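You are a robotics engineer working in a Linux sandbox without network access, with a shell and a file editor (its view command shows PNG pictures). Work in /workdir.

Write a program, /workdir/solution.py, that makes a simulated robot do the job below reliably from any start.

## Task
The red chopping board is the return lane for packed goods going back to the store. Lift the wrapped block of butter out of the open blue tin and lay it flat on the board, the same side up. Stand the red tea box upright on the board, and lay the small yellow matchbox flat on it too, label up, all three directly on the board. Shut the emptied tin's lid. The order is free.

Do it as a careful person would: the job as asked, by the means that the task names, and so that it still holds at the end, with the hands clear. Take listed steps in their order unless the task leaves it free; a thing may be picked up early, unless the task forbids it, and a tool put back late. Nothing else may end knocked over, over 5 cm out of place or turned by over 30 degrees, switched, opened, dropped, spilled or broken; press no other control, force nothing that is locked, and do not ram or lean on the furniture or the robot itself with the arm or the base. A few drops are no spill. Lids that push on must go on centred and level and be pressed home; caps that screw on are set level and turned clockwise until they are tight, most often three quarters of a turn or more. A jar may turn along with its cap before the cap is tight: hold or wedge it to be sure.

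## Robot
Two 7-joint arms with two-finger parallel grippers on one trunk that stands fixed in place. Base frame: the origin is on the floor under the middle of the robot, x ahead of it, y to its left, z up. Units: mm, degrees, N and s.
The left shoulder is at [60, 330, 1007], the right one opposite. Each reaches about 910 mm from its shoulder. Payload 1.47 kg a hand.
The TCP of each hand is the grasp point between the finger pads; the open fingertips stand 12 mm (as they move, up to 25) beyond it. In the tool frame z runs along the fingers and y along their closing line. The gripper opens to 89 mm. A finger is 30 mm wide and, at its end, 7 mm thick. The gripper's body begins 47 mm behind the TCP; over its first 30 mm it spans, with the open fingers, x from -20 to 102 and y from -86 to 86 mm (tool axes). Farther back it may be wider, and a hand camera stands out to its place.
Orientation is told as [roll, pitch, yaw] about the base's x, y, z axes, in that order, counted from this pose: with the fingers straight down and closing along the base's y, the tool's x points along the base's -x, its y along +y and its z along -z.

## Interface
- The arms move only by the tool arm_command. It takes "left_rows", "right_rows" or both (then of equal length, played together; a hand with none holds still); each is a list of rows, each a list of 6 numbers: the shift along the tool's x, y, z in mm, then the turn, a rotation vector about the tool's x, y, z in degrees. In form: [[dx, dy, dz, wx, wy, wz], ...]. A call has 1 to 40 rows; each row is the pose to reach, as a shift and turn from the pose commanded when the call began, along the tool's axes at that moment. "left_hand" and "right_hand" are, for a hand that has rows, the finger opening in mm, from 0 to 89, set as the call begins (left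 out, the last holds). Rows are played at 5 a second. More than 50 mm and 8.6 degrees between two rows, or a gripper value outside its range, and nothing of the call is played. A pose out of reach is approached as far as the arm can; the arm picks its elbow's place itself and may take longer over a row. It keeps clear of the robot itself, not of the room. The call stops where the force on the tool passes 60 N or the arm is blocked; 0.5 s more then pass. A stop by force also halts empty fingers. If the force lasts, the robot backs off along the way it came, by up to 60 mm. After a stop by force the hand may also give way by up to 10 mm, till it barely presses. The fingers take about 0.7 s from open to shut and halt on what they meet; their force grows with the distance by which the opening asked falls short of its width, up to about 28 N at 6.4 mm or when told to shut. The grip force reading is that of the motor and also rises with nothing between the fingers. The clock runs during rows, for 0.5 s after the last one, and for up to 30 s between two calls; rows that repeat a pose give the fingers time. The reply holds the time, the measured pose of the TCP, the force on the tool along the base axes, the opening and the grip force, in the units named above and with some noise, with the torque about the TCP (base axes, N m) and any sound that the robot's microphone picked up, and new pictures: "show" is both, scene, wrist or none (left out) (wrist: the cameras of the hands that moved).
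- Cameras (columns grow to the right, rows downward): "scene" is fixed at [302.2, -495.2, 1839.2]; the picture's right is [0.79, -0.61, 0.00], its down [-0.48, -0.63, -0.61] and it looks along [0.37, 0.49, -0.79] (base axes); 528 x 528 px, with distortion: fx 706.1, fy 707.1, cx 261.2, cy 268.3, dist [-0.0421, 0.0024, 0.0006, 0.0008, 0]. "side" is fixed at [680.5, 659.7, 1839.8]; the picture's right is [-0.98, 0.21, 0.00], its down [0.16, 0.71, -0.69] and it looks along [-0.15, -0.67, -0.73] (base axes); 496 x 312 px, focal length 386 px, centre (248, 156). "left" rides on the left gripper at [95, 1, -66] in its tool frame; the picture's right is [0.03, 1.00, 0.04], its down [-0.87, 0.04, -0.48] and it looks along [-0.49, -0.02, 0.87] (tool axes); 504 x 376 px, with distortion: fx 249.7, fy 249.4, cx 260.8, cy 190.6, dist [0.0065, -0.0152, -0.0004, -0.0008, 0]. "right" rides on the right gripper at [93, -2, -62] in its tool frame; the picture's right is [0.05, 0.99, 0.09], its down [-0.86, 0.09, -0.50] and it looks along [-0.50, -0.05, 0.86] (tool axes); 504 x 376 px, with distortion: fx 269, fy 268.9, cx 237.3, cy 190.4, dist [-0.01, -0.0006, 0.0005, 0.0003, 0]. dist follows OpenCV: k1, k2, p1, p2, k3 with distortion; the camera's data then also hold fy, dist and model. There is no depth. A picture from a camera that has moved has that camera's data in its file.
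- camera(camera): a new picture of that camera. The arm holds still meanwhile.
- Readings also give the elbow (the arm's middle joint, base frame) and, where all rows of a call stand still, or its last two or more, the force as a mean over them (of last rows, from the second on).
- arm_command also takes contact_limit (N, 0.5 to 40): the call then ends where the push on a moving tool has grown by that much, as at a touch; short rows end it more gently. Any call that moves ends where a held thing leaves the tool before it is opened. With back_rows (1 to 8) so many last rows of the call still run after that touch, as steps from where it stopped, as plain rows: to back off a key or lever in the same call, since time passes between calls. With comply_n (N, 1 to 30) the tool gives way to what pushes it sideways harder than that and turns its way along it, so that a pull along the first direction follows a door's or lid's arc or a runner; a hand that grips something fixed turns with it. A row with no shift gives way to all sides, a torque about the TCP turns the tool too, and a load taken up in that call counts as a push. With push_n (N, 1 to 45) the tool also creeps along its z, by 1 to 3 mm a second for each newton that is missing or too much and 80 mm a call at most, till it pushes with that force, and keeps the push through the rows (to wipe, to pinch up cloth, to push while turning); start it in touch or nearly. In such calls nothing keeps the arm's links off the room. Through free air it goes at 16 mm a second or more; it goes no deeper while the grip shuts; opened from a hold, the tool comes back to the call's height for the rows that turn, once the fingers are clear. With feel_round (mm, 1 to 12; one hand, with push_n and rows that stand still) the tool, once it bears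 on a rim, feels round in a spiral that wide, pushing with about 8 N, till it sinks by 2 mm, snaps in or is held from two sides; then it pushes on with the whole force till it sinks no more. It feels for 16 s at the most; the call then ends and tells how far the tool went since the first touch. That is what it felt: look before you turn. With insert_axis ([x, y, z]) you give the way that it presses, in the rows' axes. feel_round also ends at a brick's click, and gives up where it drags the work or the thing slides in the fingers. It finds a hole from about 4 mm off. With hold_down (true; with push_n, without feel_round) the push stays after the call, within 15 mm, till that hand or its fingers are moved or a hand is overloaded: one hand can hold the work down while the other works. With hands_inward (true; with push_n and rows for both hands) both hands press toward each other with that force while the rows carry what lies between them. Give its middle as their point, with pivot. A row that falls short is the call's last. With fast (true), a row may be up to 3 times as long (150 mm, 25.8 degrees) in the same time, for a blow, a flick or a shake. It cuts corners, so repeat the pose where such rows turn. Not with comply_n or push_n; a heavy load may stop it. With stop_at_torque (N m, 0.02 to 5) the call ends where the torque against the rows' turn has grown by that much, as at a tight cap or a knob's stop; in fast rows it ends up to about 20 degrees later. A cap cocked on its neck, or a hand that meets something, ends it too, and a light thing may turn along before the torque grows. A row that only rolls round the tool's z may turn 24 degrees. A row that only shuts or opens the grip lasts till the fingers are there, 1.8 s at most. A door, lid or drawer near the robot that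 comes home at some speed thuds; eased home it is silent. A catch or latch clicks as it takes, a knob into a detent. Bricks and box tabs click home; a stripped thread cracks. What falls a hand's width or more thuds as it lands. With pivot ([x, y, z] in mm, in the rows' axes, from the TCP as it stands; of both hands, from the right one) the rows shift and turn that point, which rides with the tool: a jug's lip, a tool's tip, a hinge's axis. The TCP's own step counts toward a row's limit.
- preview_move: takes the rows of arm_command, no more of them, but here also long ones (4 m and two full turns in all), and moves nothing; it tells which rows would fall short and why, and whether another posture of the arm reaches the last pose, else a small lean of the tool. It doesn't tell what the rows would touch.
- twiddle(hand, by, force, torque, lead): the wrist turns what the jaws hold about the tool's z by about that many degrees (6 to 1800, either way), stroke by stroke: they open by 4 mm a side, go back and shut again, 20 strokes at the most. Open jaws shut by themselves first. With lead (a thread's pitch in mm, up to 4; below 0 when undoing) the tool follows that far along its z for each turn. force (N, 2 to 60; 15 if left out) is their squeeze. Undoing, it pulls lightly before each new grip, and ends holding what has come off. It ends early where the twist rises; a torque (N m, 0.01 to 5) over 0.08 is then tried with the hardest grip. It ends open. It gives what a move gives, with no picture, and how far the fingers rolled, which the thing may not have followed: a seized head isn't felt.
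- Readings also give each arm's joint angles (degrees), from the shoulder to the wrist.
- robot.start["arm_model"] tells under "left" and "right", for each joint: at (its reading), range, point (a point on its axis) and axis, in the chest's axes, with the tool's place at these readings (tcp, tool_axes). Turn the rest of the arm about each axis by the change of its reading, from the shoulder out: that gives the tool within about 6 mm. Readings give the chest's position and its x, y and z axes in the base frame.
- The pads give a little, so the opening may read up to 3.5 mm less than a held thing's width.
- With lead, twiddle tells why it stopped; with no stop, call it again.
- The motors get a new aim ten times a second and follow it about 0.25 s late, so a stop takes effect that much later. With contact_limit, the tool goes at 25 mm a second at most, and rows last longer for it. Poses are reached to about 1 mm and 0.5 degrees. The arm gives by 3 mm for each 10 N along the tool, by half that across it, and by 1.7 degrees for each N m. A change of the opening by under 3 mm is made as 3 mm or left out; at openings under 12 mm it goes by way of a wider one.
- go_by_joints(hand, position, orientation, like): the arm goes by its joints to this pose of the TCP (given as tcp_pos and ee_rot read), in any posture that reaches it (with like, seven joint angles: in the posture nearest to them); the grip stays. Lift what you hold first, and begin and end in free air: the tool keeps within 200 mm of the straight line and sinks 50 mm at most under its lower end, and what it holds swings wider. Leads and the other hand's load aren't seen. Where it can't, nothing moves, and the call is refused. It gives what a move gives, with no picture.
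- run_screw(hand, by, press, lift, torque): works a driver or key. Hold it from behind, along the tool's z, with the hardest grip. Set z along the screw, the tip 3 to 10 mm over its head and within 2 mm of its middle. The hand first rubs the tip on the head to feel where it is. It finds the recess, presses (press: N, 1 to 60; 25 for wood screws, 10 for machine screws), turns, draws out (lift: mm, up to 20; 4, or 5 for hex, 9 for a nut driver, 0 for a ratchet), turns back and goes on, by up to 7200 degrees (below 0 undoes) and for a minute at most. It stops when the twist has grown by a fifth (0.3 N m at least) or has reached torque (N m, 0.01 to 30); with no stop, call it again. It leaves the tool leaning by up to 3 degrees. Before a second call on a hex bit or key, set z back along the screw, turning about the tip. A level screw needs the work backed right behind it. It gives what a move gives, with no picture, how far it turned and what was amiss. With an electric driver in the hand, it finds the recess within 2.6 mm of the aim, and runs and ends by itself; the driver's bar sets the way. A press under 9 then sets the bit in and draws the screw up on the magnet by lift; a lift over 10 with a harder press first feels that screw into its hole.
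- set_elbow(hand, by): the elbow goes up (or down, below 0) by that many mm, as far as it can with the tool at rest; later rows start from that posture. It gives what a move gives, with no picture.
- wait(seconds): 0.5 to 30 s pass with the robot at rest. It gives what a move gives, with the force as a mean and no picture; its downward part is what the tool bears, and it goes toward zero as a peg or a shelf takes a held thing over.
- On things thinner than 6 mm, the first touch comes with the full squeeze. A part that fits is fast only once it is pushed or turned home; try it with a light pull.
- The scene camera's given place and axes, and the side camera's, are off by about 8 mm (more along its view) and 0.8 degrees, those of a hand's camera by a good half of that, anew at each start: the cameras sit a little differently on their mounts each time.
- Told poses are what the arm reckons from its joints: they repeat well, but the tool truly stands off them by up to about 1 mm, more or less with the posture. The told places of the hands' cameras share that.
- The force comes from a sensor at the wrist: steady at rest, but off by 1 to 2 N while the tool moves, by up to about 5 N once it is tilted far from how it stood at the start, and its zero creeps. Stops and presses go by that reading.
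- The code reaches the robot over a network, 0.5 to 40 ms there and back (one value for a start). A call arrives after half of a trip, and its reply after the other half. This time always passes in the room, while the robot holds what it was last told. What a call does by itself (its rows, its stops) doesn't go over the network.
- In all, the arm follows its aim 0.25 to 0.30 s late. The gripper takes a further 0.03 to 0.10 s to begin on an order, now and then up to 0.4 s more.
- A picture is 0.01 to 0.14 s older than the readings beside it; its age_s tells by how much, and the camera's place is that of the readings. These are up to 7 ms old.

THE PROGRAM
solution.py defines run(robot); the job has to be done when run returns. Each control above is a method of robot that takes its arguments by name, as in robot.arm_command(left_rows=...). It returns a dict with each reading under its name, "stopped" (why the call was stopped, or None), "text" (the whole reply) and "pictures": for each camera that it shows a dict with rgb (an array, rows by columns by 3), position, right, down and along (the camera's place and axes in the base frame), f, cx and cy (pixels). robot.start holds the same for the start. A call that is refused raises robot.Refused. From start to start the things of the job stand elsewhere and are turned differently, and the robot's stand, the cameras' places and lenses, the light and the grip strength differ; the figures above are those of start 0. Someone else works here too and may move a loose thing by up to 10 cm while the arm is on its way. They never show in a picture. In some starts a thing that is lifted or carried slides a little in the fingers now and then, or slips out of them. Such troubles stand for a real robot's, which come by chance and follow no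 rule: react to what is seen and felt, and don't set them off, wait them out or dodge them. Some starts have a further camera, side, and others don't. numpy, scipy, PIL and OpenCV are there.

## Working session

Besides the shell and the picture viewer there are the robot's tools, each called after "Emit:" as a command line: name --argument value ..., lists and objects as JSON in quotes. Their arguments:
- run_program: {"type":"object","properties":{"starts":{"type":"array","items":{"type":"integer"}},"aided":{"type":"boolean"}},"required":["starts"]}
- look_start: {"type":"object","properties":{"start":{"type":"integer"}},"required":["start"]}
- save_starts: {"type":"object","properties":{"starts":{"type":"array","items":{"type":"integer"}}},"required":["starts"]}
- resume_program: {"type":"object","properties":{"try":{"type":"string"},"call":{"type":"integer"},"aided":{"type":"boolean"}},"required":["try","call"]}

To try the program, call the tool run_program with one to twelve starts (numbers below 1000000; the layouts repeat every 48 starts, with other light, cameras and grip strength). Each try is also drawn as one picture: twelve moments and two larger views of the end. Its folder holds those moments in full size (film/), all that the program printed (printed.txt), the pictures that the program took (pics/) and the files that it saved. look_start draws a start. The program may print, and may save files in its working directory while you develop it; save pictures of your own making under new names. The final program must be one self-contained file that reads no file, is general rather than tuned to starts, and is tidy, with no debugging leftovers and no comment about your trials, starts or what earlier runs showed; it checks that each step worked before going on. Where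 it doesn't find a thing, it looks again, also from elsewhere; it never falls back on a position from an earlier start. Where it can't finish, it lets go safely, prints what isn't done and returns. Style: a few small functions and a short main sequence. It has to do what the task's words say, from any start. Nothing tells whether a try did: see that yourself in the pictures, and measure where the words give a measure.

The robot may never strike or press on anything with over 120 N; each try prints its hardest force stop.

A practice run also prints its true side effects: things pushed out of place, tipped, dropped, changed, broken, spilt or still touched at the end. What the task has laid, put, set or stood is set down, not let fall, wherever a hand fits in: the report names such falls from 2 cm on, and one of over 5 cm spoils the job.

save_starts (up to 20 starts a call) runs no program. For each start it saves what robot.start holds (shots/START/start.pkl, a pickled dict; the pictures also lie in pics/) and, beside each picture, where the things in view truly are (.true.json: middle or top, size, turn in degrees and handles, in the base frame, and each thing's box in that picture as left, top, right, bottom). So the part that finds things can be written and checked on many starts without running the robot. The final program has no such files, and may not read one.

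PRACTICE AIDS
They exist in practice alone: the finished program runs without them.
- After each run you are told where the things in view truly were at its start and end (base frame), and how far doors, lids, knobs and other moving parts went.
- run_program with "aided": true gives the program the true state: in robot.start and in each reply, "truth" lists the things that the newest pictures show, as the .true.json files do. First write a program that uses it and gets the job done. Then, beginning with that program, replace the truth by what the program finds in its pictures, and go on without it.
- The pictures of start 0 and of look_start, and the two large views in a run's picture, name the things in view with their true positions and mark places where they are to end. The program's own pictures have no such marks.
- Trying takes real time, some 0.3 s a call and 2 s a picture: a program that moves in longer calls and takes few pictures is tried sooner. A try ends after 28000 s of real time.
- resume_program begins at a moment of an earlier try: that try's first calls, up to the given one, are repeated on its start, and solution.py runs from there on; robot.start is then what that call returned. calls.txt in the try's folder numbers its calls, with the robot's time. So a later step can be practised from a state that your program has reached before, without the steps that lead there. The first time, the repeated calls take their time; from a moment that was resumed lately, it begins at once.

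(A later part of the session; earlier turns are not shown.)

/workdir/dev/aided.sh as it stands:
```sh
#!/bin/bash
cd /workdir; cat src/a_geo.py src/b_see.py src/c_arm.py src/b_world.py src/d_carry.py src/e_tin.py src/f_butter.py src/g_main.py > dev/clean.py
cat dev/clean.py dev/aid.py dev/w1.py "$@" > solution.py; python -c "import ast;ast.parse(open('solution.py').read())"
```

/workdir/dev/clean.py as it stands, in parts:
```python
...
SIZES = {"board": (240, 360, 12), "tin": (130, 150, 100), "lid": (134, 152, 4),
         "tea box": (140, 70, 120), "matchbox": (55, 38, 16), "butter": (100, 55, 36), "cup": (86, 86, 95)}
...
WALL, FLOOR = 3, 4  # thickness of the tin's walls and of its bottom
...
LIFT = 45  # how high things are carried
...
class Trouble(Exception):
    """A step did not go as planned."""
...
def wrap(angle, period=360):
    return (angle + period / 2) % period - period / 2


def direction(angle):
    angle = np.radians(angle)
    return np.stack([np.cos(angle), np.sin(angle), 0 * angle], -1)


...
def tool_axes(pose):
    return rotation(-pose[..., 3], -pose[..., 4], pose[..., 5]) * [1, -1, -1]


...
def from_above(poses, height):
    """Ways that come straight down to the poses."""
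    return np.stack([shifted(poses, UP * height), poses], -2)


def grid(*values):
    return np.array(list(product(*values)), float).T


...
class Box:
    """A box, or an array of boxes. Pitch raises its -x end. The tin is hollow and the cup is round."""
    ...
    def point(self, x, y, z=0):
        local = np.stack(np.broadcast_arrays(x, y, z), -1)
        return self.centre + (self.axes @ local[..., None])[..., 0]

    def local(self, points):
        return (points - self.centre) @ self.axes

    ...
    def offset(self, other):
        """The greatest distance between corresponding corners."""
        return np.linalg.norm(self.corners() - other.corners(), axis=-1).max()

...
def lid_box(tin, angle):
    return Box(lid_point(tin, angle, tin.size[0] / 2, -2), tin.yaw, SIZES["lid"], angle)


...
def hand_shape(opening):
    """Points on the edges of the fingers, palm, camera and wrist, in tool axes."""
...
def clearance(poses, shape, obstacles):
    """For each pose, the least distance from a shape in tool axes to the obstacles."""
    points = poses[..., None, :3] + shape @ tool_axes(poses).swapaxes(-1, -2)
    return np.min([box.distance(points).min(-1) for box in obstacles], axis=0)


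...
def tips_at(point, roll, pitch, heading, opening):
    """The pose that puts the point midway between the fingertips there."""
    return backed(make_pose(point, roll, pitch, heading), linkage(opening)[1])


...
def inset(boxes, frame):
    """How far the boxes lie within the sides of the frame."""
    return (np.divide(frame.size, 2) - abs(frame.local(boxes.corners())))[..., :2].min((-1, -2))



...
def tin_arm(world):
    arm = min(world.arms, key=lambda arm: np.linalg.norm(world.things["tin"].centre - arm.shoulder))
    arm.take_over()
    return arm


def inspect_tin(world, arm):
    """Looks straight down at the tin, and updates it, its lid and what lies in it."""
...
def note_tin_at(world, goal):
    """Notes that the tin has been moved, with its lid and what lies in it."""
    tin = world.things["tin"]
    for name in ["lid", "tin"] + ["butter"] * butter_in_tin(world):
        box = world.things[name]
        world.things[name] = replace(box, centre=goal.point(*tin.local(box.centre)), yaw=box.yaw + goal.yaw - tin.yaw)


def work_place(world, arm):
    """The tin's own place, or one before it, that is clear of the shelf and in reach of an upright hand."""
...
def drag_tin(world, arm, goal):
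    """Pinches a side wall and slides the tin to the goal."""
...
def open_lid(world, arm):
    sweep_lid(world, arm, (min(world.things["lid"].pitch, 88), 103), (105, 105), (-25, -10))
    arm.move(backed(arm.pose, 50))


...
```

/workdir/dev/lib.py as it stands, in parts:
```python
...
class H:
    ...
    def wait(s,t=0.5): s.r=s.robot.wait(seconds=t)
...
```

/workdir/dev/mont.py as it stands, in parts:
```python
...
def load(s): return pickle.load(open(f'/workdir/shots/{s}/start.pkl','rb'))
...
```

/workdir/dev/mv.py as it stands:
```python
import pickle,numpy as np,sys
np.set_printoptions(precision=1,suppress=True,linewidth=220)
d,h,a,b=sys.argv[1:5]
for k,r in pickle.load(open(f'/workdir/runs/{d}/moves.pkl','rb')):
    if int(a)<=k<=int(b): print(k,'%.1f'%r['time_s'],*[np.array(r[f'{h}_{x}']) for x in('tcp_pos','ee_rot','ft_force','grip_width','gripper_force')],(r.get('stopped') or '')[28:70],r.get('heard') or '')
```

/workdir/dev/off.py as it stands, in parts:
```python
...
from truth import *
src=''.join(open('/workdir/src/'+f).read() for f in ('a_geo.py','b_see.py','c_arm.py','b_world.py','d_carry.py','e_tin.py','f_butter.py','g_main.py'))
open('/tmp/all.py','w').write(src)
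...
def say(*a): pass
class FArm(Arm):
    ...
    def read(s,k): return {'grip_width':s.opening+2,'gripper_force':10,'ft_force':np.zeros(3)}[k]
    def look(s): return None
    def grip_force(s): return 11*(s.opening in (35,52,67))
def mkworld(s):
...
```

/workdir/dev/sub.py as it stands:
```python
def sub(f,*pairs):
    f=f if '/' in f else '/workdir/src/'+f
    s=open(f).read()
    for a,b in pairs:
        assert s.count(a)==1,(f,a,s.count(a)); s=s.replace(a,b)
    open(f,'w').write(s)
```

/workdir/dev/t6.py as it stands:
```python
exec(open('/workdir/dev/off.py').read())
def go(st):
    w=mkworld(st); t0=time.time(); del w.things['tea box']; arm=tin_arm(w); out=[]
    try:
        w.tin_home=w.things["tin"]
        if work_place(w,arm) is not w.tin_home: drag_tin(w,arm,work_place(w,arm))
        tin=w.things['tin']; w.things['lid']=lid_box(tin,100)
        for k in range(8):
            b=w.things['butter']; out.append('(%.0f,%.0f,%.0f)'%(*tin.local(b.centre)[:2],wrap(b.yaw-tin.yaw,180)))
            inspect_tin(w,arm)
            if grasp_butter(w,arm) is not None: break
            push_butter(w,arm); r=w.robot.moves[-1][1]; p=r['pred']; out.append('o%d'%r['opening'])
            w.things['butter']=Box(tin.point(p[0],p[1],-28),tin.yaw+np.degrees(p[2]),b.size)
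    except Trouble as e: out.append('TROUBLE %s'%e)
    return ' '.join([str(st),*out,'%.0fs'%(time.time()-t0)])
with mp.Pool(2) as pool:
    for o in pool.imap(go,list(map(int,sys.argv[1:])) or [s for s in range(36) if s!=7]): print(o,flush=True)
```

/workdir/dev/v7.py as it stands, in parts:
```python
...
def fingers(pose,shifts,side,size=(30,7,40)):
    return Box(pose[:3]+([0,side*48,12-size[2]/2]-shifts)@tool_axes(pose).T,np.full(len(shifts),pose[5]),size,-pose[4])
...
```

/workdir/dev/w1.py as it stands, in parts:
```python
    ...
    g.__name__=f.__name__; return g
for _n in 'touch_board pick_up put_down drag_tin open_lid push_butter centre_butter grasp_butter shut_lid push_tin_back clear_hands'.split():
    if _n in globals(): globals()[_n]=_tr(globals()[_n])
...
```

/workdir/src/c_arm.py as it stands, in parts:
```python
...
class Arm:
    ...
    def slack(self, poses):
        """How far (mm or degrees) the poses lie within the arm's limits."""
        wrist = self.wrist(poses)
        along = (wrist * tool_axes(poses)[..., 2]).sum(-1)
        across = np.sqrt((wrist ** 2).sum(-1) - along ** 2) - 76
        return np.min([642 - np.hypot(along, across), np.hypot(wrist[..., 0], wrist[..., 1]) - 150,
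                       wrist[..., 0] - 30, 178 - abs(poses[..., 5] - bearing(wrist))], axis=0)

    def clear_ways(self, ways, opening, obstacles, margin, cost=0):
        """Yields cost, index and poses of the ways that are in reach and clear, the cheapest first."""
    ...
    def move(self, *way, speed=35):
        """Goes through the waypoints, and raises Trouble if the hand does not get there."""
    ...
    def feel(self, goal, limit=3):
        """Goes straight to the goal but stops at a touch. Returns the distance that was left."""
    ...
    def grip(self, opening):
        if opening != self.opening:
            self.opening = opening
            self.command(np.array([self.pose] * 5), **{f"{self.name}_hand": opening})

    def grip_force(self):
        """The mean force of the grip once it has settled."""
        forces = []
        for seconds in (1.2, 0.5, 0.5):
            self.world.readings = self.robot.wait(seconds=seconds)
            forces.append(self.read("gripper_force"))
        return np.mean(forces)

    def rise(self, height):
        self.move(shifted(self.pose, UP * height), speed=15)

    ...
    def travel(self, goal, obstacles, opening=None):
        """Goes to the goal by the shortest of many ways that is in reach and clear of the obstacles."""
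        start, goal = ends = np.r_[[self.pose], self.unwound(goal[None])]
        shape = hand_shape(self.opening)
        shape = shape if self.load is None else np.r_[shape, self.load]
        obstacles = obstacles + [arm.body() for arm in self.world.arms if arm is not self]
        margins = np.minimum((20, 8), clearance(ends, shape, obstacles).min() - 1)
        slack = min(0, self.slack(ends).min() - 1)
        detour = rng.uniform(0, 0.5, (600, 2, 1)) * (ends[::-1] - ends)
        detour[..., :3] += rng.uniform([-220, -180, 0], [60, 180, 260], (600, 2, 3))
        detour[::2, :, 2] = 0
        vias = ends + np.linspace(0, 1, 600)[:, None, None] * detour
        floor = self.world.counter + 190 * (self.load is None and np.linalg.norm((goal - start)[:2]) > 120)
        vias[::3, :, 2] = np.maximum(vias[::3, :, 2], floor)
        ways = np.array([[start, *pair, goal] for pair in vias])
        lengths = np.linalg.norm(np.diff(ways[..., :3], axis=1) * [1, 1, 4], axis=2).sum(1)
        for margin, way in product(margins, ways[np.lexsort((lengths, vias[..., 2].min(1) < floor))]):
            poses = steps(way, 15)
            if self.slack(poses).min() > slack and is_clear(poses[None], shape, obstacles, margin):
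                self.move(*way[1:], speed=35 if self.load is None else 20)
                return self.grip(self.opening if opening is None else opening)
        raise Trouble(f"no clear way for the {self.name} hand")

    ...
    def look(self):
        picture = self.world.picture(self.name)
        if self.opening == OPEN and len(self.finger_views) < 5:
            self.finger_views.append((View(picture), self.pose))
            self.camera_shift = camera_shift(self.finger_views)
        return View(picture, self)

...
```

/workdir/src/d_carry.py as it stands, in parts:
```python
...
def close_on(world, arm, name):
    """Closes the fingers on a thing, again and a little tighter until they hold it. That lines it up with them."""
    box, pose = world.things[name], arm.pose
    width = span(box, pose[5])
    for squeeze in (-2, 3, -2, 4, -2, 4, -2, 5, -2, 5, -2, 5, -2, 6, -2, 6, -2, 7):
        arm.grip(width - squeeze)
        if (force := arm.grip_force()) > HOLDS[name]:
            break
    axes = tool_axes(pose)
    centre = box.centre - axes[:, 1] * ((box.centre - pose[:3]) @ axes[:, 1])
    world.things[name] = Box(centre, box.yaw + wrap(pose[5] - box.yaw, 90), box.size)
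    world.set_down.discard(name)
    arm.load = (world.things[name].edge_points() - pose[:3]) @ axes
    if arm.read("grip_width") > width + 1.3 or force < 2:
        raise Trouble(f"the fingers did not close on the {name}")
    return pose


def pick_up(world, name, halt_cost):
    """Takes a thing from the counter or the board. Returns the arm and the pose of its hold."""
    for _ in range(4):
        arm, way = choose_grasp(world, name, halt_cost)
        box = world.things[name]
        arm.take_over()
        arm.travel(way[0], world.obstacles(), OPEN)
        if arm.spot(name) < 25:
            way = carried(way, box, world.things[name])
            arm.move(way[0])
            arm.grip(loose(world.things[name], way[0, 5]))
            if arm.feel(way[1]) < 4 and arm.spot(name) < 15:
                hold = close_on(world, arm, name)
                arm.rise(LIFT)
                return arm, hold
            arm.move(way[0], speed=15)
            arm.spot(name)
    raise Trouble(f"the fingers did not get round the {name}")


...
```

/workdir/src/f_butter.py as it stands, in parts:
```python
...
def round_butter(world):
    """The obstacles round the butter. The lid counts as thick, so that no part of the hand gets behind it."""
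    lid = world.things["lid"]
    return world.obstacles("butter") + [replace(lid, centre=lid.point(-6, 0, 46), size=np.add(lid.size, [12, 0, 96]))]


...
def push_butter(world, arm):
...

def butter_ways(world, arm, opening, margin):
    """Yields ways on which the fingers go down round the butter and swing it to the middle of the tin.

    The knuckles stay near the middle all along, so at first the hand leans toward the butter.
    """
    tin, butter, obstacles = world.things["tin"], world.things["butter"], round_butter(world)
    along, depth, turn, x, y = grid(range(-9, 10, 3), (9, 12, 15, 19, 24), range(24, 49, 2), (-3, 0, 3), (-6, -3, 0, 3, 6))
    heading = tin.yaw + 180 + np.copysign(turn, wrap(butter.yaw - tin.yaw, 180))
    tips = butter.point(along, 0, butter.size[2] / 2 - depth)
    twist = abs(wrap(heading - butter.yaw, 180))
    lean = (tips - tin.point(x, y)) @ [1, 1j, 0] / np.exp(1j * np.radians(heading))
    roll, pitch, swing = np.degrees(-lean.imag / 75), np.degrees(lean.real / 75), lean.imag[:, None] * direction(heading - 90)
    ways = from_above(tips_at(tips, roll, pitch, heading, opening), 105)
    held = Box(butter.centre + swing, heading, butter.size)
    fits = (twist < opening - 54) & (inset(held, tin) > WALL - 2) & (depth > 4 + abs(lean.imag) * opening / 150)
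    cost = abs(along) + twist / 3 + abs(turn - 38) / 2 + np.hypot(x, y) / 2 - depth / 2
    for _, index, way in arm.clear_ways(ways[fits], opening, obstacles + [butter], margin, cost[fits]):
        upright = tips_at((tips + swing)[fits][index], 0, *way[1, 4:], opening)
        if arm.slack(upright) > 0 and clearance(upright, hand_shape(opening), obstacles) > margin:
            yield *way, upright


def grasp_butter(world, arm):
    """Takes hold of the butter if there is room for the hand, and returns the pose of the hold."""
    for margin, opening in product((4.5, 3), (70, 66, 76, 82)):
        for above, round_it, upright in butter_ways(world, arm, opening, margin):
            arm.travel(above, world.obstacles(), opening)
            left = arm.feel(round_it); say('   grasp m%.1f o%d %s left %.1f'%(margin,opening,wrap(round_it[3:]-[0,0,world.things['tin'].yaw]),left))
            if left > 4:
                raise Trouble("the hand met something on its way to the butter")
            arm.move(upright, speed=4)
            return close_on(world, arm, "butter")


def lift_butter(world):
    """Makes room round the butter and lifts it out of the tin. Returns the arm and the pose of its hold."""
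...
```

```bash
cd /workdir && python dev/mv.py 050_start35 right 110 133 | cut -c1-150; python - <<'E'
import pickle
M=dict(m for m in pickle.load(open('runs/050_start35/moves.pkl','rb')) if m[0]>0)
for k in range(166,238,8): print(' '.join('%.1f/%.1f'%(M[j]['right_grip_width'],M[j]['right_gripper_force']) for j in range(k+4,k+8) if j in M))
E
```

```text
111 261.6 [ 642.4 -162.9 1053.9] [-4.9  3.7 62.2] [ 0.2 -0.6  0.7] 88.8 0.0  
112 262.9 [ 649.4 -163.6 1050.1] [-5.7  0.4 45.4] [ 0.1 -0.3  0.7] 88.8 0.1  
113 264.7 [ 649.4 -163.6 1050.1] [-5.7  0.4 45.4] [-0.1 -0.6  0.9] 75.8 0.1  
114 269.4 [ 650.6 -162.9  946.6] [-5.6 -0.3 45.9] [ 0.  -0.6  0.6] 75.8 0.1  
115 270.4 [ 646.  -160.   944.1] [-0.2  0.5 45.5] [ 1.1 -0.9  1.1] 75.8 0.3  
116 271.9 [ 645.8 -159.2  943.9] [ 0.   0.3 45.8] [-0.3 -0.2  0.8] 57.4 0.0 ): the held thing left the tool; the comma 
117 273.6 [ 645.8 -159.2  943.9] [ 0.   0.2 45.8] [-0.2 -0.2  0.7] 57.4 0.0  
118 274.6 [ 645.8 -159.2  943.9] [ 0.   0.2 45.8] [-0.3 -0.3  0.8] 57.4 0.1  
119 275.6 [ 645.8 -159.2  943.9] [ 0.   0.2 45.8] [-0.3 -0.4  0.9] 57.4 0.0  
120 277.2 [ 645.9 -159.2  944. ] [ 0.   0.2 45.8] [ 0.1 -0.3  0.3] 53.3 0.8 ): the held thing left the tool; the comma 
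121 278.9 [ 646.  -159.3  944.1] [ 0.   0.2 45.7] [-0.3 -0.5  1.5] 48.5 17.0  
122 280.0 [ 646.  -159.3  943.7] [ 0.   0.2 45.7] [ 0.4 -0.4  0. ] 52.9 2.1  
123 281.0 [ 646.  -159.3  943.7] [ 0.   0.2 45.7] [ 0.2 -0.6  0. ] 52.9 2.1  
124 283.1 [ 646.  -159.6 1058. ] [ 0.1  0.3 45.8] [ 0.4 -0.3  0.1] 52.2 0.0  
125 288.8 [ 579.3  -33.2 1042.3] [   0.     0.6 -176.1] [ 0.2 -0.4  0.5] 52.2 0.1  
126 290.9 [593.3  24.5 972.1] [  -0.3    0.4 -166.9] [0.4 0.2 0.8] 52.2 0.0  
127 293.9 [593.5  24.1 925.8] [  -0.3    0.4 -167. ] [-0.6  0.   1.3] 52.2 0.3 d): the force on the tool changed by as mu 
128 294.9 [593.6  23.9 925.8] [  -0.2    0.4 -167. ] [-0.1 -0.7  1.1] 52.2 0.6 ): the force on the tool changed by as muc 
129 296.6 [593.5  23.9 925.8] [  -0.2    0.9 -167. ] [ 0.4 -0.2  0.2] 77.3 0.0  
130 298.2 [ 592.9   23.2 1000.5] [  -0.2    0.9 -167. ] [ 0.  -0.4  0.2] 77.3 0.2  
131 299.9 [ 592.9   23.2 1000.6] [  -0.2    0.9 -167. ] [ 0.1 -0.4  0.4] 88.8 0.1  
133 301.9 [ 593.5   22.7 1064.9] [  -0.2    0.8 -167. ] [ 0.2 -0.6 -0.2] 88.8 0.1  
51.4/2.6 51.4/2.3 51.4/2.1 51.4/1.6
51.4/3.3 51.4/2.7 51.1/2.5 51.1/2.9
51.4/2.2 51.4/2.1 51.4/1.9 51.4/1.5
50.7/2.9 50.3/2.9 50.7/2.8 50.3/2.5
50.7/2.5 50.3/2.5 50.3/2.6 50.3/2.0
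50.0/3.6 50.0/3.6 50.0/4.1 50.0/3.5
50.0/3.6 50.0/3.4 50.0/3.6 50.0/3.4
49.6/2.4 49.6/1.8 49.6/2.2 49.6/1.5
48.8/2.5 48.5/2.0 48.5/2.6 48.8/3.3
```

```bash
cd /workdir && cat > dev/gb.py <<'E'
# butter grips: geometry and readings
exec(open('/workdir/dev/off.py').read())
import glob
for d in sys.argv[1:]:
    L=pickle.load(open(f'/workdir/runs/{d}/log.pkl','rb')); M=[m for m in pickle.load(open(f'/workdir/runs/{d}/moves.pkl','rb')) if m[0]>0]
    z0=[l[4]['butter']['centre'][2] for l in L if 'butter' in l[4]][0]; print(d); last=None
    for (k0,a),(k,r) in zip(M,M[1:]):
        for h in ('left','right'):
            w,f=r[h+'_grip_width'],r[h+'_gripper_force']; p=np.r_[r[h+'_tcp_pos'],r[h+'_ee_rot']]
            if 45<w<56.5 and f>0.6 and abs(a[h+'_grip_width']-w)>1 and k>70:
                if last is None or np.linalg.norm(p-last)>3: print('\n  ',k,h[0],'z%.0f'%(p[2]-z0-18),p[3:5],end=': ')
                last=p; print('%.1f/%.1f'%(w,f),end=' ')
    print()
E
cd dev; python gb.py 032_start31 042_start31 050_start31 042_start2 050_start2 050_start28 032_start11 032_start35 042_start35 | grep -v '^$'; grep -v "see \|cup" ../runs/032_start31/trace.txt | tail -22; cat ../runs/032_start31/printed.txt
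```

```text
   push o-46 [-16.   0. 135.] [-4.  0.] len 31 left 22.2 F [0. 0. 0.] pred [0.7 5.6] -47
push_butter right t=951 call 334
   push o0 [ -24.   24. -165.] [-27.5  13.5] len 25 left 0.8 F [0.1 0.1 0. ] pred [ 6.1 -7.7] -44
push_butter right t=986 call 345
   grip butter 51 52.0 4.3
grasp_butter right t=1018 call 357
put_down right butter t=1034 call 365
   grip butter 50 52.0 4.7
pick_up butter t=1054 call 378
clear_hands t=1064 call 383
   grip butter 52 54.4 6.2
clear_hands t=1130 call 413
   grip butter 52 54.4 5.9
pick_up butter t=1185 call 437
put_down right butter t=1198 call 446
   heard click
shut_lid t=1234 call 461
push_tin_back t=1249 call 469
clear_hands t=1253 call 470
shut_lid t=1292 call 486
push_tin_back t=1293 call 488
clear_hands t=1297 call 489
solution.py:902: RuntimeWarning: invalid value encountered in divide
  corner = (np.copysign(BUTTER[0], (out / turn).real) + 1j * np.copysign(BUTTER[1], (out / turn).imag)) * turn
solution.py:881: RuntimeWarning: invalid value encountered in divide
  lever, depth, drag = lever / normal / gyration, depth.clip(0), (drag / normal).imag
bring_to_board: the fingers find no room round the butter
bring_to_board: stopped in row 7 (right hand): the held thing left the tool; the commanded pose is now the measured one
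bring_to_board: stopped in row 3 (right hand): the held thing left the tool; the commanded pose is now the measured one
Not done: the lid is not shut
Traceback (most recent call last):
  File "solution.py", line 1176, in run
    finally: pickle.dump(spy.log,open('log.pkl','wb')); pickle.dump(spy.moves,open('moves.pkl','wb')); print('t=%.0f calls %d'%(spy.last['time_s'],spy.n))
                                                        ~~~~~~~~~~~^^^^^^^^^^^^^^^^^^^^^^^^^^^^^^^^^^
_pickle.PicklingError: Can't pickle <class '<run_path>.Box'>: import of module '<run_path>' failedTraceback (most recent call last):
  File "/workdir/dev/gb.py", line 5, in <module>
    L=pickle.load(open(f'/workdir/runs/{d}/log.pkl','rb')); M=[m for m in pickle.load(open(f'/workdir/runs/{d}/moves.pkl','rb')) if m[0]>0]
                                                                          ~~~~~~~~~~~^^^^^^^^^^^^^^^^^^^^^^^^^^^^^^^^^^^^^^^^^^^
EOFError: Ran out of input
```

```bash
cd /workdir/dev; python gb.py 042_start31 050_start31 042_start2 050_start2 050_start28 042_start35 050_start35| grep -v '^$'; python - <<'E'
import pickle
for d,h in (('050_start2','left'),('050_start28','right'),('050_start31','right'),('042_start35','right')):
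    M=[m for m in pickle.load(open(f'/workdir/runs/{d}/moves.pkl','rb')) if m[0]>0]
    print(d,[(k,round(r[h+'_ft_force'][2]-a[h+'_ft_force'][2],1),r[h+'_grip_width'],r[h+'_gripper_force']) for (_,a),(k,r) in zip(M,M[1:]) if r[h+'_gripper_force']>1 and r[h+'_tcp_pos'][2]-a[h+'_tcp_pos'][2]>30])
E
```

```text
042_start31
   395 r z11 [ 0.1 -3.7]: 53.2/1.9 52.9/3.1 
050_start31
   161 r z4 [0.3 2.7]: 52.4/3.8 52.0/4.2 
   191 r z1 [ 0.1 30.1]: 53.2/2.1 52.4/3.3 52.4/3.5 52.0/4.4 
042_start2
   212 l z10 [ 0.  -3.8]: 55.9/0.8 54.0/4.7 
   230 l z-2 [ 0.1 15. ]: 53.5/7.4 
050_start2
   225 l z8 [ 0.2 -0.7]: 54.0/5.1 
   247 l z-0 [ 0.1 15.2]: 54.0/5.3 
050_start28
   286 l z1 [-0.1 30. ]: 54.4/5.2 
042_start35
   160 r z9 [-0.3 -1.5]: 54.4/3.5 51.4/2.8 54.8/1.6 50.3/6.9 
   186 l z0 [-0.1 29.9]: 50.3/3.8 50.3/1.6 49.6/1.7 48.5/3.0 51.4/0.8 48.1/4.0 
   221 l z0 [ 0.2 29.8]: 52.2/1.0 51.1/1.0 49.6/0.9 48.1/1.1 46.6/2.6 
   264 l z1 [ 0.  30.4]: 49.6/1.3 48.1/1.2 46.6/3.0 
   336 l z1 [ 0.1 30.1]: 52.2/1.1 47.4/1.9 46.2/3.9 
   350 l z14 [ 0.2 30.3]: 47.7/3.6 
   382 l z1 [ 0.2 30.1]: 50.0/0.7 46.6/2.4 
050_start35
   120 r z1 [0.  0.2]: 53.3/0.8 48.5/17.0 52.9/2.1 51.4/2.6 51.4/3.3 51.4/2.2 50.7/2.9 50.7/2.5 50.0/3.6 50.0/3.6 49.6/2.4 48.8/2.5 
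   287 r z5 [-0.3  0.8]: 51.4/1.7 51.1/2.1 50.0/2.0 50.7/2.3 50.3/1.7 48.5/2.7 48.8/3.1 48.5/2.3 52.2/1.1 51.4/1.9 51.4/2.3 50.3/2.0 49.6/2.3 50.3/2.4 48.8/3.0 49.6/2.3 48.5/2.7 
050_start2 [(59, -1.2, 69.6, 7.9), (80, 0.0, 37.9, 18.7), (81, -0.1, 37.9, 19.2), (137, -0.2, 0.0, 22.6), (138, 0.2, 0.0, 22.6), (148, 0.1, 0.0, 22.6), (149, 0.3, 0.0, 22.9), (159, -0.1, 0.0, 22.6), (160, 0.2, 0.0, 22.9), (170, -6.0, 0.0, 22.9), (171, 0.1, 0.0, 23.3), (229, -3.6, 54.0, 5.1), (251, -3.1, 54.0, 5.3)]
050_start28 [(113, -0.3, 0.0, 21.0), (114, 0.2, 0.0, 21.1), (265, -2.2, 55.4, 10.2)]
050_start31 [(44, -2.1, 68.3, 5.1), (73, -0.3, 38.1, 19.2), (108, 0.0, 0.0, 15.9), (109, -0.2, 0.0, 16.6), (138, 0.0, 0.0, 10.5), (139, 0.1, 0.0, 10.8), (148, 0.0, 0.0, 16.2), (149, -0.3, 0.0, 16.3), (173, -2.4, 52.0, 3.9), (219, -4.0, 52.0, 4.4)]
042_start35 [(164, -5.4, 50.0, 5.8)]
```

```bash
cd /workdir/dev; python - <<'E'
import pickle,numpy as np
np.set_printoptions(precision=0,suppress=True,linewidth=200)
for s in (2,11,35,31,19,28):
    M=[m for m in pickle.load(open(f'/workdir/runs/050_start{s}/moves.pkl','rb')) if m[0]>0]
    print(s,[ (h,min((r[h+'_elbow'][2],k) for k,r in M)) for h in ('left','right')])
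    if s==19: N=M
last=None
for k,r in N:
    e=np.array(r['right_elbow'])
    if k<135 and (last is None or np.linalg.norm(e-last)>35 or r['stopped'] and 'blocked' in r['stopped']):
        last=e; print(k,np.array(r['right_tcp_pos']),np.array(r['right_ee_rot']),e,np.array(r['right_joint angles']),(r['stopped'] or '')[28:60])
S=pickle.load(open('/workdir/shots/19/start.pkl','rb'))
for h in ('left','right'):
    print({k:v for k,v in S['arm_model'][h].items()})
E
```

```text
2 [('left', (1125.1, 291)), ('right', (1243.0, 117))]
11 [('left', (1200.9, 66)), ('right', (980.9, 390))]
35 [('left', (1085.1, 366)), ('right', (1117.0, 139))]
31 [('left', (1245.0, 17)), ('right', (1186.2, 254))]
19 [('left', (1222.1, 13)), ('right', (993.0, 335))]
28 [('left', (1168.9, 298)), ('right', (1116.0, 230))]
5 [ 182. -264. 1335.] [0. 0. 0.] [  -7. -431. 1279.] [  53.  -34.   -7.   77.   -6.  137. -137.] 
7 [ 268. -114. 1271.] [  -0.   29. -135.] [-129. -343. 1237.] [  8. -49.  14. 112.  23.  89. -21.] 
8 [ 264. -273. 1272.] [  0.  49. 128.] [-139. -140. 1120.] [-38. -76.  28. 119.   3.  90.  34.] 
10 [ 441. -193. 1272.] [  0.  49. 149.] [ -74. -154. 1207.] [-43. -55.  43. 111.  12.  68.  31.] 
12 [ 430. -350. 1239.] [  -0.   45. -165.] [-115. -301. 1246.] [-10. -47.  -2. 129.  21.  58. -32.] 
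18 [ 624. -303. 1037.] [  0.  36. 151.] [  95. -275. 1297.] [-71. -10.  76. 120. -18.  34.  49.] 
19 [ 668. -322.  991.] [ -0.  35. 147.] [ 151. -241. 1276.] [-114.  -20.  114.  114.   -7.   29.   44.] 
23 [ 443. -252. 1094.] [ 0. 30. 86.] [  32. -162. 1251.] [-64. -38.  68. 107.   4.  91.  93.] 
37 [ 768. -244. 1052.] [  0.  30. 147.] [ 247. -206. 1203.] [-136.  -42.  128.   68.   15.   59.   35.] 
41 [ 737. -223. 1085.] [  0.  30. 147.] [ 218. -197. 1222.] [-128.  -38.  122.   72.   14.   62.   37.] 
47 [717. -62. 930.] [  -0.   15. -171.] [ 245. -178. 1184.] [-133.  -45.  142.   71.   27.   58.    1.] 
58 [ 683. -351.  976.] [  0.  16. 177.] [ 208. -259. 1255.] [-140.  -26.  130.   96.   26.   53.  -15.] 
65 [ 440. -529. 1090.] [ -0.  34. 143.] [ -87. -442. 1240.] [-153.   46.  142.  137.  -51.   58.   47.] 
71 [ 370. -572.  996.] [  0.  25. 143.] [-127. -444. 1208.] [-159.   54.  131.  147.  -54.   58.   40.] 
74 [ 379. -485. 1089.] [  0.  34. 143.] [-134. -477. 1178.] [-149.   64.  149.  146.  -55.   73.   55.] 
77 [ 422. -474. 1146.] [  35.    0. -127.] [ -54. -540. 1185.] [-126.   62.  145.  131.  -62.   87.  -28.] 
83 [ 378. -486. 1090.] [ -0.  34. 143.] [-131. -485. 1174.] [-147.   64.  149.  145.  -55.   74.   55.] 
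87 [ 416. -571. 1048.] [-27.   1.  47.] [ -80. -437. 1247.] [-155.   43.  136.  137.  -50.   59.  136.] 
91 [ 403. -554.  960.] [ 1.  0. 43.] [  -2. -450. 1272.] [-138.   30.  114.  128.  -29.   69.  128.] 
94 [ 380. -485. 1090.] [  0.  34. 143.] [-111. -527. 1151.] [-137.   70.  146.  144.  -61.   82.   60.] 
97 [ 421. -543. 1053.] [-17.   6.  28.] [ -15. -423. 1279.] [-147.   30.  135.  124.  -39.   76.  153.] 
98 [ 431. -554. 1046.] [-21.   0.   3.] [   8. -393. 1293.] [-154.   22.  139.  123.  -37.   72.  175.] 
100 [ 431. -555.  961.] [-21.  -0.   2.] [  34. -362. 1302.] [-170.   15.  149.  134.  -33.   54.  176.] 
101 [ 406. -543.  960.] [-10.   0.   3.] [   4. -393. 1292.] [-158.   22.  135.  135.  -29.   60.  170.] 
104 [ 384. -492. 1083.] [ -2.  29. 122.] [ -92. -485. 1210.] [-142.   55.  147.  139.  -54.   82.   76.] 
105 [ 379. -484. 1090.] [ -0.  34. 143.] [-117. -515. 1159.] [-140.   68.  147.  144.  -59.   80.   59.] 
108 [ 426. -438. 1053.] [ -0.   9. -84.] [  82. -608. 1110.] [-94.  76. 126. 113. -51. 112. -62.] 
109 [ 442. -422. 1041.] [ -0.  -0. -37.] [ 124. -607. 1096.] [ -85.   79.  128.  115.  -61.  118. -102.] 
111 [ 442. -422.  956.] [ -0.  -0. -37.] [ 108. -621. 1049.] [ -90.   87.  120.  126.  -69.  112. -101.] 
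112 [ 455. -448.  969.] [ 10.  -1. -37.] [  84. -627. 1017.] [ -94.   94.  123.  125.  -71.  109. -107.] d): the arm was blocked (forearm
113 [ 455. -448. 1064.] [ 10.  -1. -37.] [ 106. -616. 1076.] [ -89.   83.  131.  113.  -62.  114. -107.] 
114 [ 434. -364. 1214.] [   1.   38. -146.] [  -3. -585. 1148.] [-111.   70.  143.  120.  -41.   80.   -0.] 
115 [ 431. -350. 1240.] [  -0.   45. -165.] [ -37. -564. 1163.] [-119.   67.  150.  126.  -45.   71.   19.] 
121 [ 229. -248. 1270.] [ -0.  48. 126.] [  84. -457. 1275.] [-82.  36. 174. 106. -48. 143. 118.] 
123 [ 489. -145. 1270.] [  0.  47. 137.] [ 107. -334. 1301.] [-70.  10. 126.  86. -56. 102.  88.] 
125 [ 430. -350. 1240.] [  -0.   45. -165.] [ 115. -613. 1081.] [-83.  85. 156. 123. -70. 102.  35.] 
129 [ 415. -157. 1270.] [  0.  48. 145.] [  98. -407. 1292.] [-81.  25. 151. 100. -62. 110.  91.] 
131 [ 384. -487. 1089.] [ -0.  34. 143.] [   6. -619. 1052.] [-106.   90.  146.  142.  -78.  113.   69.] 
133 [ 423. -473. 1146.] [  35.    0. -128.] [  82. -616. 1088.] [-91.  83. 148. 129. -82. 122. -18.] 
{'at': [49.31, 4.29, 4.75, 63.41, -0.46, 112.44, -126.07], 'range': [[-175.0, 175.0], [-116.0, 118.0], [-175.0, 175.0], [-3.0, 181.0], [-175.0, 175.0], [-95.0, 178.0], [-175.0, 175.0]], 'point': [[60.0, 330.0, 0.0], [60.0, 330.0, 0.0], [74.3, 313.4, 292.2], [105.0, 271.0, 288.3], [274.8, 39.0, 490.0], [274.8, 39.0, 490.0], [319.6, -22.1, 392.8]], 'axis': [[0.0, 0.0, -1.0], [0.7582, 0.652, 0.0], [-0.0488, 0.0567, -0.9972], [0.8094, 0.5872, -0.0062], [-0.5451, 0.7475, -0.3796], [0.8077, 0.5896, 0.0012], [0.0003, -0.0025, 1.0]], 'slides': [False, False, False, False, False, False, False], 'tcp': [319.5, -21.7, 243.0], 'tool_axes': [[-1.0, -0.0012, 0.0003], [-0.0012, 1.0, 0.0025], [-0.0003, 0.0025, -1.0]]}
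{'at': [53.43, -34.09, -7.06, 76.63, -5.76, 137.13, -136.73], 'range': [[-175.0, 175.0], [-116.0, 118.0], [-175.0, 175.0], [-3.0, 181.0], [-175.0, 175.0], [-95.0, 178.0], [-175.0, 175.0]], 'point': [[60.0, -330.0, 0.0], [60.0, -330.0, 0.0], [-37.9, -461.9, 242.6], [-7.0, -431.1, 271.8], [126.9, -315.7, 575.3], [126.9, -315.7, 575.3], [182.1, -263.5, 478.3]], 'axis': [[0.0, 0.0, 1.0], [-0.8031, 0.5958, 0.0], [-0.334, -0.4502, 0.8281], [-0.7364, 0.673, 0.0689], [0.4951, 0.4668, 0.7328], [-0.6864, 0.7272, 0.0006], [-0.0005, 0.0003, -1.0]], 'slides': [False, False, False, False, False, False, False], 'tcp': [182.0, -263.5, 328.5], 'tool_axes': [[-1.0, -0.0013, 0.0005], [-0.0013, 1.0, 0.0003], [-0.0005, 0.0003, -1.0]]}
```

```bash
cd /workdir && python - <<'E'
import sys; sys.path.insert(0,'dev')
from sub import sub
s=open('src/f_butter.py').read()
s=s[:s.index('def butter_ways')]+'''def butter_ways(world, arm, turns, opening, margin):
    """Yields ways on which the fingers, so turned against the tin, go down round the butter and swing it to the middle.

    The knuckles stay near the middle all along, so at first the hand leans toward the butter.
    """
    tin, butter, obstacles = world.things["tin"], world.things["butter"], round_butter(world)
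    along, depth, turn, x, y = grid(range(-9, 10, 3), (9, 12, 15, 19, 24), turns, (-3, 0, 3), (-6, -3, 0, 3, 6))
    heading = tin.yaw + 180 + turn
    tips = butter.point(along, 0, butter.size[2] / 2 - depth)
    twist = abs(wrap(heading - butter.yaw, 180))
    lean = (tips - tin.point(x, y)) @ [1, 1j, 0] / np.exp(1j * np.radians(heading))
    roll, pitch, swing = np.degrees(-lean.imag / 75), np.degrees(lean.real / 75), lean.imag[:, None] * direction(heading - 90)
    ways = from_above(tips_at(tips, roll, pitch, heading, opening), 105)
    held = Box(butter.centre + swing, heading, butter.size)
    fits = (twist < opening - 54) & (inset(held, tin) > WALL - 2) & (depth > 4 + abs(lean.imag) * opening / 150)
    cost = abs(along) + twist / 3 + abs(abs(turn) - 38) / 4 + np.hypot(x, y) / 2 - depth / 2
    for _, index, way in arm.clear_ways(ways[fits], opening, obstacles + [butter], margin, cost[fits]):
        upright = tips_at((tips + swing)[fits][index], 0, *way[1, 4:], opening)
        if arm.slack(upright) > 0 and clearance(upright, hand_shape(opening), obstacles) > margin:
            yield *way, upright


def reach_round_butter(world, arm, turns):
    """Brings the fingers round the butter. Returns whether there was room for that."""
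    for margin, opening in product((4.5, 3), (70, 66, 76, 82)):
        for above, round_it, upright in butter_ways(world, arm, turns, opening, margin):
            arm.travel(above, world.obstacles(), opening)
            left = arm.feel(round_it); say('   grasp m%.1f o%d %s left %.1f'%(margin,opening,wrap(round_it[3:]-[0,0,world.things['tin'].yaw+180]),left))
            if left > 4:
                raise Trouble("the hand met something on its way to the butter")
            arm.move(upright, speed=4)
            return True
    return False


def turn_butter(world, arm):
    """Turns the butter between the fingers until it lies along them. Closing them would only wedge it."""
    pose = arm.pose
    twist = wrap(world.things["butter"].yaw - pose[5], 180)
    cos, sin, _ = direction(abs(twist))
    arm.grip(int((SIZES["butter"][1] + 30 * sin) / cos) + 1)
    poses = pose - np.linspace(0, twist, 10)[:, None] * np.eye(6)[5]
    clear = (clearance(poses, hand_shape(arm.opening), round_butter(world)) > 2) & (arm.slack(poses) > 0)
    arm.move(poses[clear[1:].cumprod().sum()])
    arm.move(pose)
    arm.grip(max(arm.opening, 64))
    arm.rise(105)


def lift_butter(world):
    """Makes room round the butter and lifts it out of the tin. Returns the arm and the pose of its hold."""
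    arm, opened = tin_arm(world), False
    for _ in range(20):
        tin = inspect_tin(world, arm)
        turn = wrap(world.things["butter"].yaw - tin.yaw, 180)
        world.tin_home = world.tin_home or tin
        if tin.offset(place := work_place(world, arm)) > (45 if place is world.tin_home else 25):
            drag_tin(world, arm, place)
        elif not opened or world.things["lid"].pitch < 93:
            open_lid(world, arm)
            opened = True
        elif reach_round_butter(world, arm, turn + np.array([0, -2, 2])):
            world.butter_lifted = True
            return arm, lift(world, arm, "butter", tin.size[2] + 15)
        elif reach_round_butter(world, arm, np.copysign(range(24, 49, 2), turn)):
            turn_butter(world, arm)
        else:
            push_butter(world, arm)
    raise Trouble("the fingers find no room round the butter")
'''
open('src/f_butter.py','w').write(s)
sub('d_carry.py',("""        raise Trouble(f"the fingers did not close on the {name}")
    return pose
""","""        raise Trouble(f"the fingers did not close on the {name}")


def lift(world, arm, name, height):
    \"\"\"Lifts the thing that lies between the fingers. Returns the pose of the hold.\"\"\"
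    hold = arm.pose
    close_on(world, arm, name)
    arm.rise(height)
    if arm.read("gripper_force") < 1:
        raise Trouble(f"the {name} did not come along")
    return hold
"""),("""                hold = close_on(world, arm, name)
                arm.rise(LIFT)
                return arm, hold
""","""                return arm, lift(world, arm, name, LIFT)
"""))
sub('c_arm.py',("The mean force of the grip once it has settled.","The force of the grip once it has settled."),
("""        forces = []
        for seconds in (1.2, 0.5, 0.5):
            self.world.readings = self.robot.wait(seconds=seconds)
            forces.append(self.read("gripper_force"))
        return np.mean(forces)
""","""        forces = [self.read("gripper_force")]
        while len(forces) < 3 or np.ptp(forces[-3:]) > 2 and len(forces) < 9:
            self.world.readings = self.robot.wait(seconds=0.7)
            forces.append(self.read("gripper_force"))
        return np.mean(forces[-3:])

    def raise_elbow(self):
        \"\"\"Keeps the forearm off the counter.\"\"\"
        lack = self.shoulder[2] + 250 - self.read("elbow")[2]
        if lack > 75:
            with suppress(self.robot.Refused):
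                self.world.readings = self.robot.set_elbow(hand=self.name, by=float(lack))
"""),
("""                return self.grip(self.opening if""","""                self.raise_elbow()
                return self.grip(self.opening if"""))
sub('dev/off.py',("    def look(s): return None","    def look(s): return None\n    def raise_elbow(s): pass"))
sub('dev/w1.py',("centre_butter grasp_butter","turn_butter lift_butter"))
sub('dev/t6.py',("            if grasp_butter(w,arm) is not None: break","""            turn=wrap(b.yaw-tin.yaw,180)
            if reach_round_butter(w,arm,turn+np.array([0,-2,2])): break
            if reach_round_butter(w,arm,np.copysign(range(24,49,2),turn)):
                p=arm.pose; seen=[]; c=arm.command; arm.command=lambda P,**o:(seen.append(P[-1]),c(P,**o))[1]; turn_butter(w,arm); del arm.command
                d=max((q[5]-p[5] for q in seen),key=abs); y=tool_axes(p)[:,1]; out.append('turn')
                w.things['butter']=Box(b.centre-y*((b.centre-p[:3])@y),b.yaw+d,b.size); continue"""))
E
cd dev; time python t6.py 2>&1 | cut -c1-220
```

```text
0 (-0,-10,62) turn (-5,-4,57) turn (-6,-2,57) turn (-6,-2,57) turn (-6,-2,57) turn (-6,-2,57) turn (-6,-2,57) turn (-6,-2,57) turn 10s
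1 (-3,-16,1) o46 (-1,-8,-5) o0 (6,14,-21) turn (-3,2,-29) 7s
2 (-13,1,89) o46 (5,4,85) o46 (13,2,80) o0 (-8,3,71) o46 (8,-4,55) turn (2,4,55) turn (3,3,43) 9s
3 (-6,-5,56) turn (-6,-5,45) 1s
4 (5,-7,43) 0s
5 (5,-13,-7) o0 (6,8,-25) turn (-0,0,-32) 5s
6 (-16,2,-72) o46 (-1,12,-58) turn (-6,5,-50) turn (-8,4,-42) 3s
8 (-8,-5,-3) o0 (-6,-23,-20) o0 (-0,1,-28) 4s
9 (-5,-4,-18) turn (-1,1,-26) turn (-1,1,-34) 3s
10 (-1,14,-7) o0 (-6,1,-6) o0 (-6,-24,-22) o0 (1,-1,-30) 6s
11 (-16,-7,82) o0 (-18,-18,77) o46 (-4,-16,71) o0 (8,-15,59) turn (-2,-2,54) turn (-2,-2,42) 6s
12 (2,17,-5) o46 (2,12,-7) o0 (-6,-8,-20) turn (-2,-4,-24) turn (0,-0,-32) 6s
13 (-5,-16,-36) 1s
14 (7,14,-65) o0 (-2,6,-61) turn (-6,2,-51) turn (-6,2,-42) 3s
15 (6,-22,-2) o46 (9,-10,-8) o46 (5,10,-27) 3s
16 (-5,-14,-28) 1s
17 (-3,16,34) 1s
18 (-0,11,-76) o0 (15,16,-65) o46 (15,7,-63) o0 (9,5,-58) turn (4,-1,-52) turn (3,-2,-40) 7s
19 (12,17,80) o0 (-2,15,68) o0 (11,12,60) o0 (-4,18,44) 5s
20 (-8,7,-50) turn (-8,6,-42) 1s
21 (1,-12,-29) 0s
22 (-2,12,-53) turn (-7,6,-45) 1s
23 (-8,-13,61) o0 (8,-18,46) 2s
24 (-4,17,21) o46 (5,-1,33) 3s
25 (0,-1,-43) 0s
26 (1,-1,1) o0 (-1,23,17) o0 (5,3,26) 4s
27 (0,-0,25) turn (-0,-0,34) 1s
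28 (8,-15,-78) o0 (-14,-15,-60) o46 (-7,-13,-58) o0 (5,-1,-52) turn (3,-3,-41) 6s
29 (-3,15,-58) turn (-8,9,-54) turn (-9,8,-42) 2s
30 (1,10,11) o0 (5,-8,26) turn (-1,-0,34) 3s
31 (-19,5,89) o46 (-8,3,-88) o46 (1,2,-81) o0 (-11,1,-73) o46 (-1,3,-63) turn (-2,2,-58) turn (-4,0,-58) turn (-4,0,-58) turn 11s
32 (-1,-16,-52) turn (4,-10,-49) turn (7,-6,-38) 2s
33 (-4,14,-10) o0 (-5,-4,-26) turn (-1,1,-34) 3s
34 (3,-20,4) o46 (6,-4,-3) o0 (7,10,-14) o0 (3,-8,-26) turn (6,-5,-34) 8s
35 (-16,7,71) o46 (-9,5,67) o46 (8,-0,52) turn (5,4,40) 4s
real	1m10.389s
user	2m15.571s
sys	0m2.254s
```

```bash
cd /workdir/dev; cat > t10.py <<'E'
exec(open('/workdir/dev/off.py').read())
w=mkworld(0); del w.things['tea box']; arm=tin_arm(w); w.tin_home=w.things['tin']; drag_tin(w,arm,work_place(w,arm))
tin=w.things['tin']; w.things['lid']=lid_box(tin,102)
for o in (56,60,64,68,72,76,82):
  for d in (12,20):
    T=np.arange(0,91,5); P=tips_at(tin.point(0,0,-10-d),0,0,tin.yaw+180+T,o); print(o,d,' '.join('%3.0f'%c for c in clearance(P,hand_shape(o),round_butter(w))))
w.things['butter']=Box(tin.point(-6,-2,-28),tin.yaw+57,SIZES['butter']); inspect_tin(w,arm)
print(reach_round_butter(w,arm,np.copysign(range(24,49,2),1)),arm.opening,arm.pose-[0,0,0,0,0,tin.yaw],tin.local(arm.pose[:3]))
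P=arm.pose-np.linspace(0,18,10)[:,None]*np.eye(6)[5]; print(arm.slack(P),clearance(P,hand_shape(68),round_butter(w)))
E
python t10.py
```

```text
56 12   2   2   2   2   2   4   6   9   9   5   1  -1  -2  -4  -6  -6  -7  -7  -7
56 20  -0  -1  -0   0   2   4   4   1   1   1   2  -1  -1  -2  -2  -3  -3  -3  -3
60 12   0  -0   0   1   2   2   5   8   8   4  -0  -2  -3  -6  -7  -7  -7  -8  -7
60 20  -1  -1  -1  -1   0   2   3  -0   1  -0   1  -1  -2  -2  -3  -4  -4  -4  -4
64 12  -0  -0  -0  -0   0   2   3   6   7   3  -1  -3  -4  -7  -8  -8  -8  -8  -8
64 20  -1  -1  -1  -1  -1   1   2  -0   1  -0  -0  -1  -2  -3  -3  -5  -5  -5  -5
68 12  -1  -1  -1  -1   0   1   3   5   6   2  -2  -4  -5  -8  -9  -9  -9  -9  -9
68 20  -1  -1  -1  -1  -1  -0   1  -0   1  -0  -1  -1  -3  -3  -4  -6  -6  -6  -6
72 12  -1  -1  -1  -1  -1   1   2   4   5   1  -3  -5  -6  -9  -9 -10 -10 -10 -10
72 20  -1  -1  -1  -1  -1  -1   0  -0   1  -0  -1  -2  -4  -4  -5  -6  -7  -7  -7
76 12  -1  -1  -1  -1  -1  -1   1   4   4  -0  -4  -6  -7 -10 -10 -10 -11 -11 -11
76 20  -1  -1  -1  -1  -1  -1  -0  -0   1  -0  -1  -3  -4  -5  -6  -7  -8  -8  -8
82 12  -1  -1  -1  -1  -1  -1  -1   2   2  -1  -5  -7  -8 -11 -11 -12 -12 -12 -12
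82 20  -1  -1  -1  -1  -1  -1  -1  -0   1  -0  -1  -3  -5  -6  -6  -7  -8  -8  -8
True 76 [ 618.1 -182.9  934.6    0.     6.  -140. ] [ -4.7  -0.9 -17.4]
[16.1 14.2 12.3 10.4  8.4  6.5  4.6  2.7  0.8 -1.1] [ 3.5  1.5  0.7  0.7  1.1  0.1 -0.8 -1.3 -0.9 -1.5]
```

```bash
cd /workdir && python - <<'E'
import sys; sys.path.insert(0,'dev')
from sub import sub
s=open('src/f_butter.py').read()
s=s[:s.index('def butter_ways')]+'''def butter_ways(world, arm, opening, margin):
    """Yields ways on which the fingers go down round the butter and swing it to the middle of the tin.

    The knuckles stay near the middle all along, so at first the hand leans toward the butter.
    """
    tin, butter, obstacles = world.things["tin"], world.things["butter"], round_butter(world)
    along, depth, twist, x, y = grid(range(-9, 10, 3), (10, 12, 15, 19), (0, -2, 2), range(-6, 7, 3), range(-6, 7, 3))
    heading = tin.yaw + 180 + wrap(butter.yaw - tin.yaw, 180) + twist
    tips = butter.point(along, 0, butter.size[2] / 2 - depth)
    lean = (tips - tin.point(x, y)) @ [1, 1j, 0] / np.exp(1j * np.radians(heading))
    roll, pitch, swing = np.degrees(-lean.imag / 75), np.degrees(lean.real / 75), lean.imag[:, None] * direction(heading - 90)
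    ways = from_above(tips_at(tips, roll, pitch, heading, opening), 105)
    held = Box(butter.centre + swing, heading, butter.size)
    fits = (inset(held, tin) > WALL - 2) & (depth > 4 + abs(lean.imag) * opening / 150)
    cost = abs(along) + abs(twist) + np.hypot(x, y) / 2 - depth / 2
    for _, index, way in arm.clear_ways(ways[fits], opening, obstacles + [butter], margin, cost[fits]):
        upright = tips_at((tips + swing)[fits][index], 0, *way[1, 4:], opening)
        if arm.slack(upright) > 0 and clearance(upright, hand_shape(opening), obstacles) > margin:
            yield *way, upright


def reach_round_butter(world, arm):
    """Brings the fingers round the butter. Returns whether there was room for that."""
    for margin, opening in product((4.5, 3), (68, 64)):
        for above, round_it, upright in butter_ways(world, arm, opening, margin):
            arm.travel(above, world.obstacles(), opening)
            left = arm.feel(round_it); say('   grasp m%.1f o%d %s left %.1f'%(margin,opening,wrap(round_it[3:]-[0,0,world.things['tin'].yaw+180]),left))
            if left > 4:
                raise Trouble("the hand met something on its way to the butter")
            arm.move(upright, speed=4)
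            return True
    return False


'''+s[s.index('def lift_butter'):]
open('src/f_butter.py','w').write(s)
sub('f_butter.py',("""        turn = wrap(world.things["butter"].yaw - tin.yaw, 180)
""",""),("world, arm, turn + np.array([0, -2, 2]))","world, arm)"),("""        elif reach_round_butter(world, arm, np.copysign(range(24, 49, 2), turn)):
            turn_butter(world, arm)
""",""))
s=open('dev/t6.py').read(); a=s.index('            turn=wrap'); b=s.index('            push_butter')
open('dev/t6.py','w').write(s[:a]+"            if reach_round_butter(w,arm): break\n"+s[b:])
E
cd dev; cat > t8.py <<'E'
# window of the direct grasp: rows psi, groups along, within group across
exec(open('/workdir/dev/off.py').read())
w=mkworld(int(sys.argv[1])); del w.things['tea box']; arm=tin_arm(w); w.tin_home=w.things['tin']; note_tin_at(w,work_place(w,arm))
tin=w.things['tin']; w.things['lid']=lid_box(tin,float(sys.argv[2]))
def row(psi):
    o='%4d '%psi
    for a in (-15,-10,-5,0,5,10,15):
        for c in range(-20,21,5):
            b=w.things['butter']=Box(tin.point(0,0,-28)+a*direction(tin.yaw+psi)+c*direction(tin.yaw+psi+90),tin.yaw+psi,SIZES['butter'])
            o+=' ' if inset(b,tin)<2.5 else next((ch for m,ch in((4.5,'#'),(3,'+')) for op in (68,64) for _ in butter_ways(w,arm,op,m)),'.')
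        o+='|'
    return o
with mp.Pool(2) as p: print(*p.map(row,[-50,-46,-42,-34,-30,-26,-22,22,26,30,34,38,42,46,50]),sep='\n')
E
time python t8.py 11 101; python t8.py 0 97
```

```text
 -50      .   |    ...  |   ..... |  .....  | .....   |  ...    |   .     |
 -46      +   |    +++  |   +++++ |  +++++  | .++++   |  +++    |   +     |
 -42       #  |     ### |    #### |  #####  | +###    | +##     |  +      |
 -34        . |     #++ |    ###+ |  #####  | ####    | +++     | .       |
 -30          |      ...|    ++++ |  +++++  | ++++    |...      |         |
 -26         .|      ...|    +....|  ..+..  |....+    |...      |.        |
 -22          |      ...|    .....| ....... |.....    |...      |         |
  22          |...      |.....    | ....... |    .....|      ...|         |
  26 .        |...      |....+    |  ..+..  |    +....|      ...|        .|
  30          |...      | ++++    |  +++++  |    ++++ |      ...|         |
  34  .       | ++#     | +###    |  #####  |    #### |     +++ |       . |
  38   +      | ###     | ####    |  #####  |    #### |     ### |      .  |
  42   #      | ###     | ####    |  #####  |    #### |     ##+ |      +  |
  46    +     |  +++    | +++++   |  +++++  |   +++++ |    +++  |     +   |
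  50    .     |  ...    | .....   |  .....  |   ..... |    ...  |     .   |
 -50      .   |    ...  |   ..... |  .....  | .....   |  ...    |   .     |
 -46      +   |    +++  |   +++++ |  +++++  | +++++   |  +++    |   +     |
 -42       #  |     ### |    #### |  #####  | ####    | ###     |  +      |
 -34        . |     #++ |    ###+ |  #####  | ####    | +++     | .       |
 -30          |      ...|    ++++ |  +++++  | ++++    |...      |         |
 -26         .|      ...|    +....|  ..+..  |....+    |...      |.        |
 -22          |      ...|    .....| ....... |.....    |...      |         |
  22          |...      |.....    | ....... |    .....|      ...|         |
  26 .        |...      |....+    |  ..+..  |    +....|      ...|        .|
  30          |...      | ++++    |  +++++  |    ++++ |      ...|         |
  34  .       | ++#     | +###    |  #####  |    #### |     +++ |       . |
  38   +      | ###     | ####    |  #####  |    #### |     ### |      .  |
  42   #      | ###     | ####    |  #####  |    #### |     ### |      +  |
  46    +     |  +++    | +++++   |  +++++  |   +++++ |    +++  |     +   |
  50    .     |  ...    | .....   |  .....  |   ..... |    ...  |     .   |
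real	0m33.016s
user	1m4.297s
sys	0m0.063s
```

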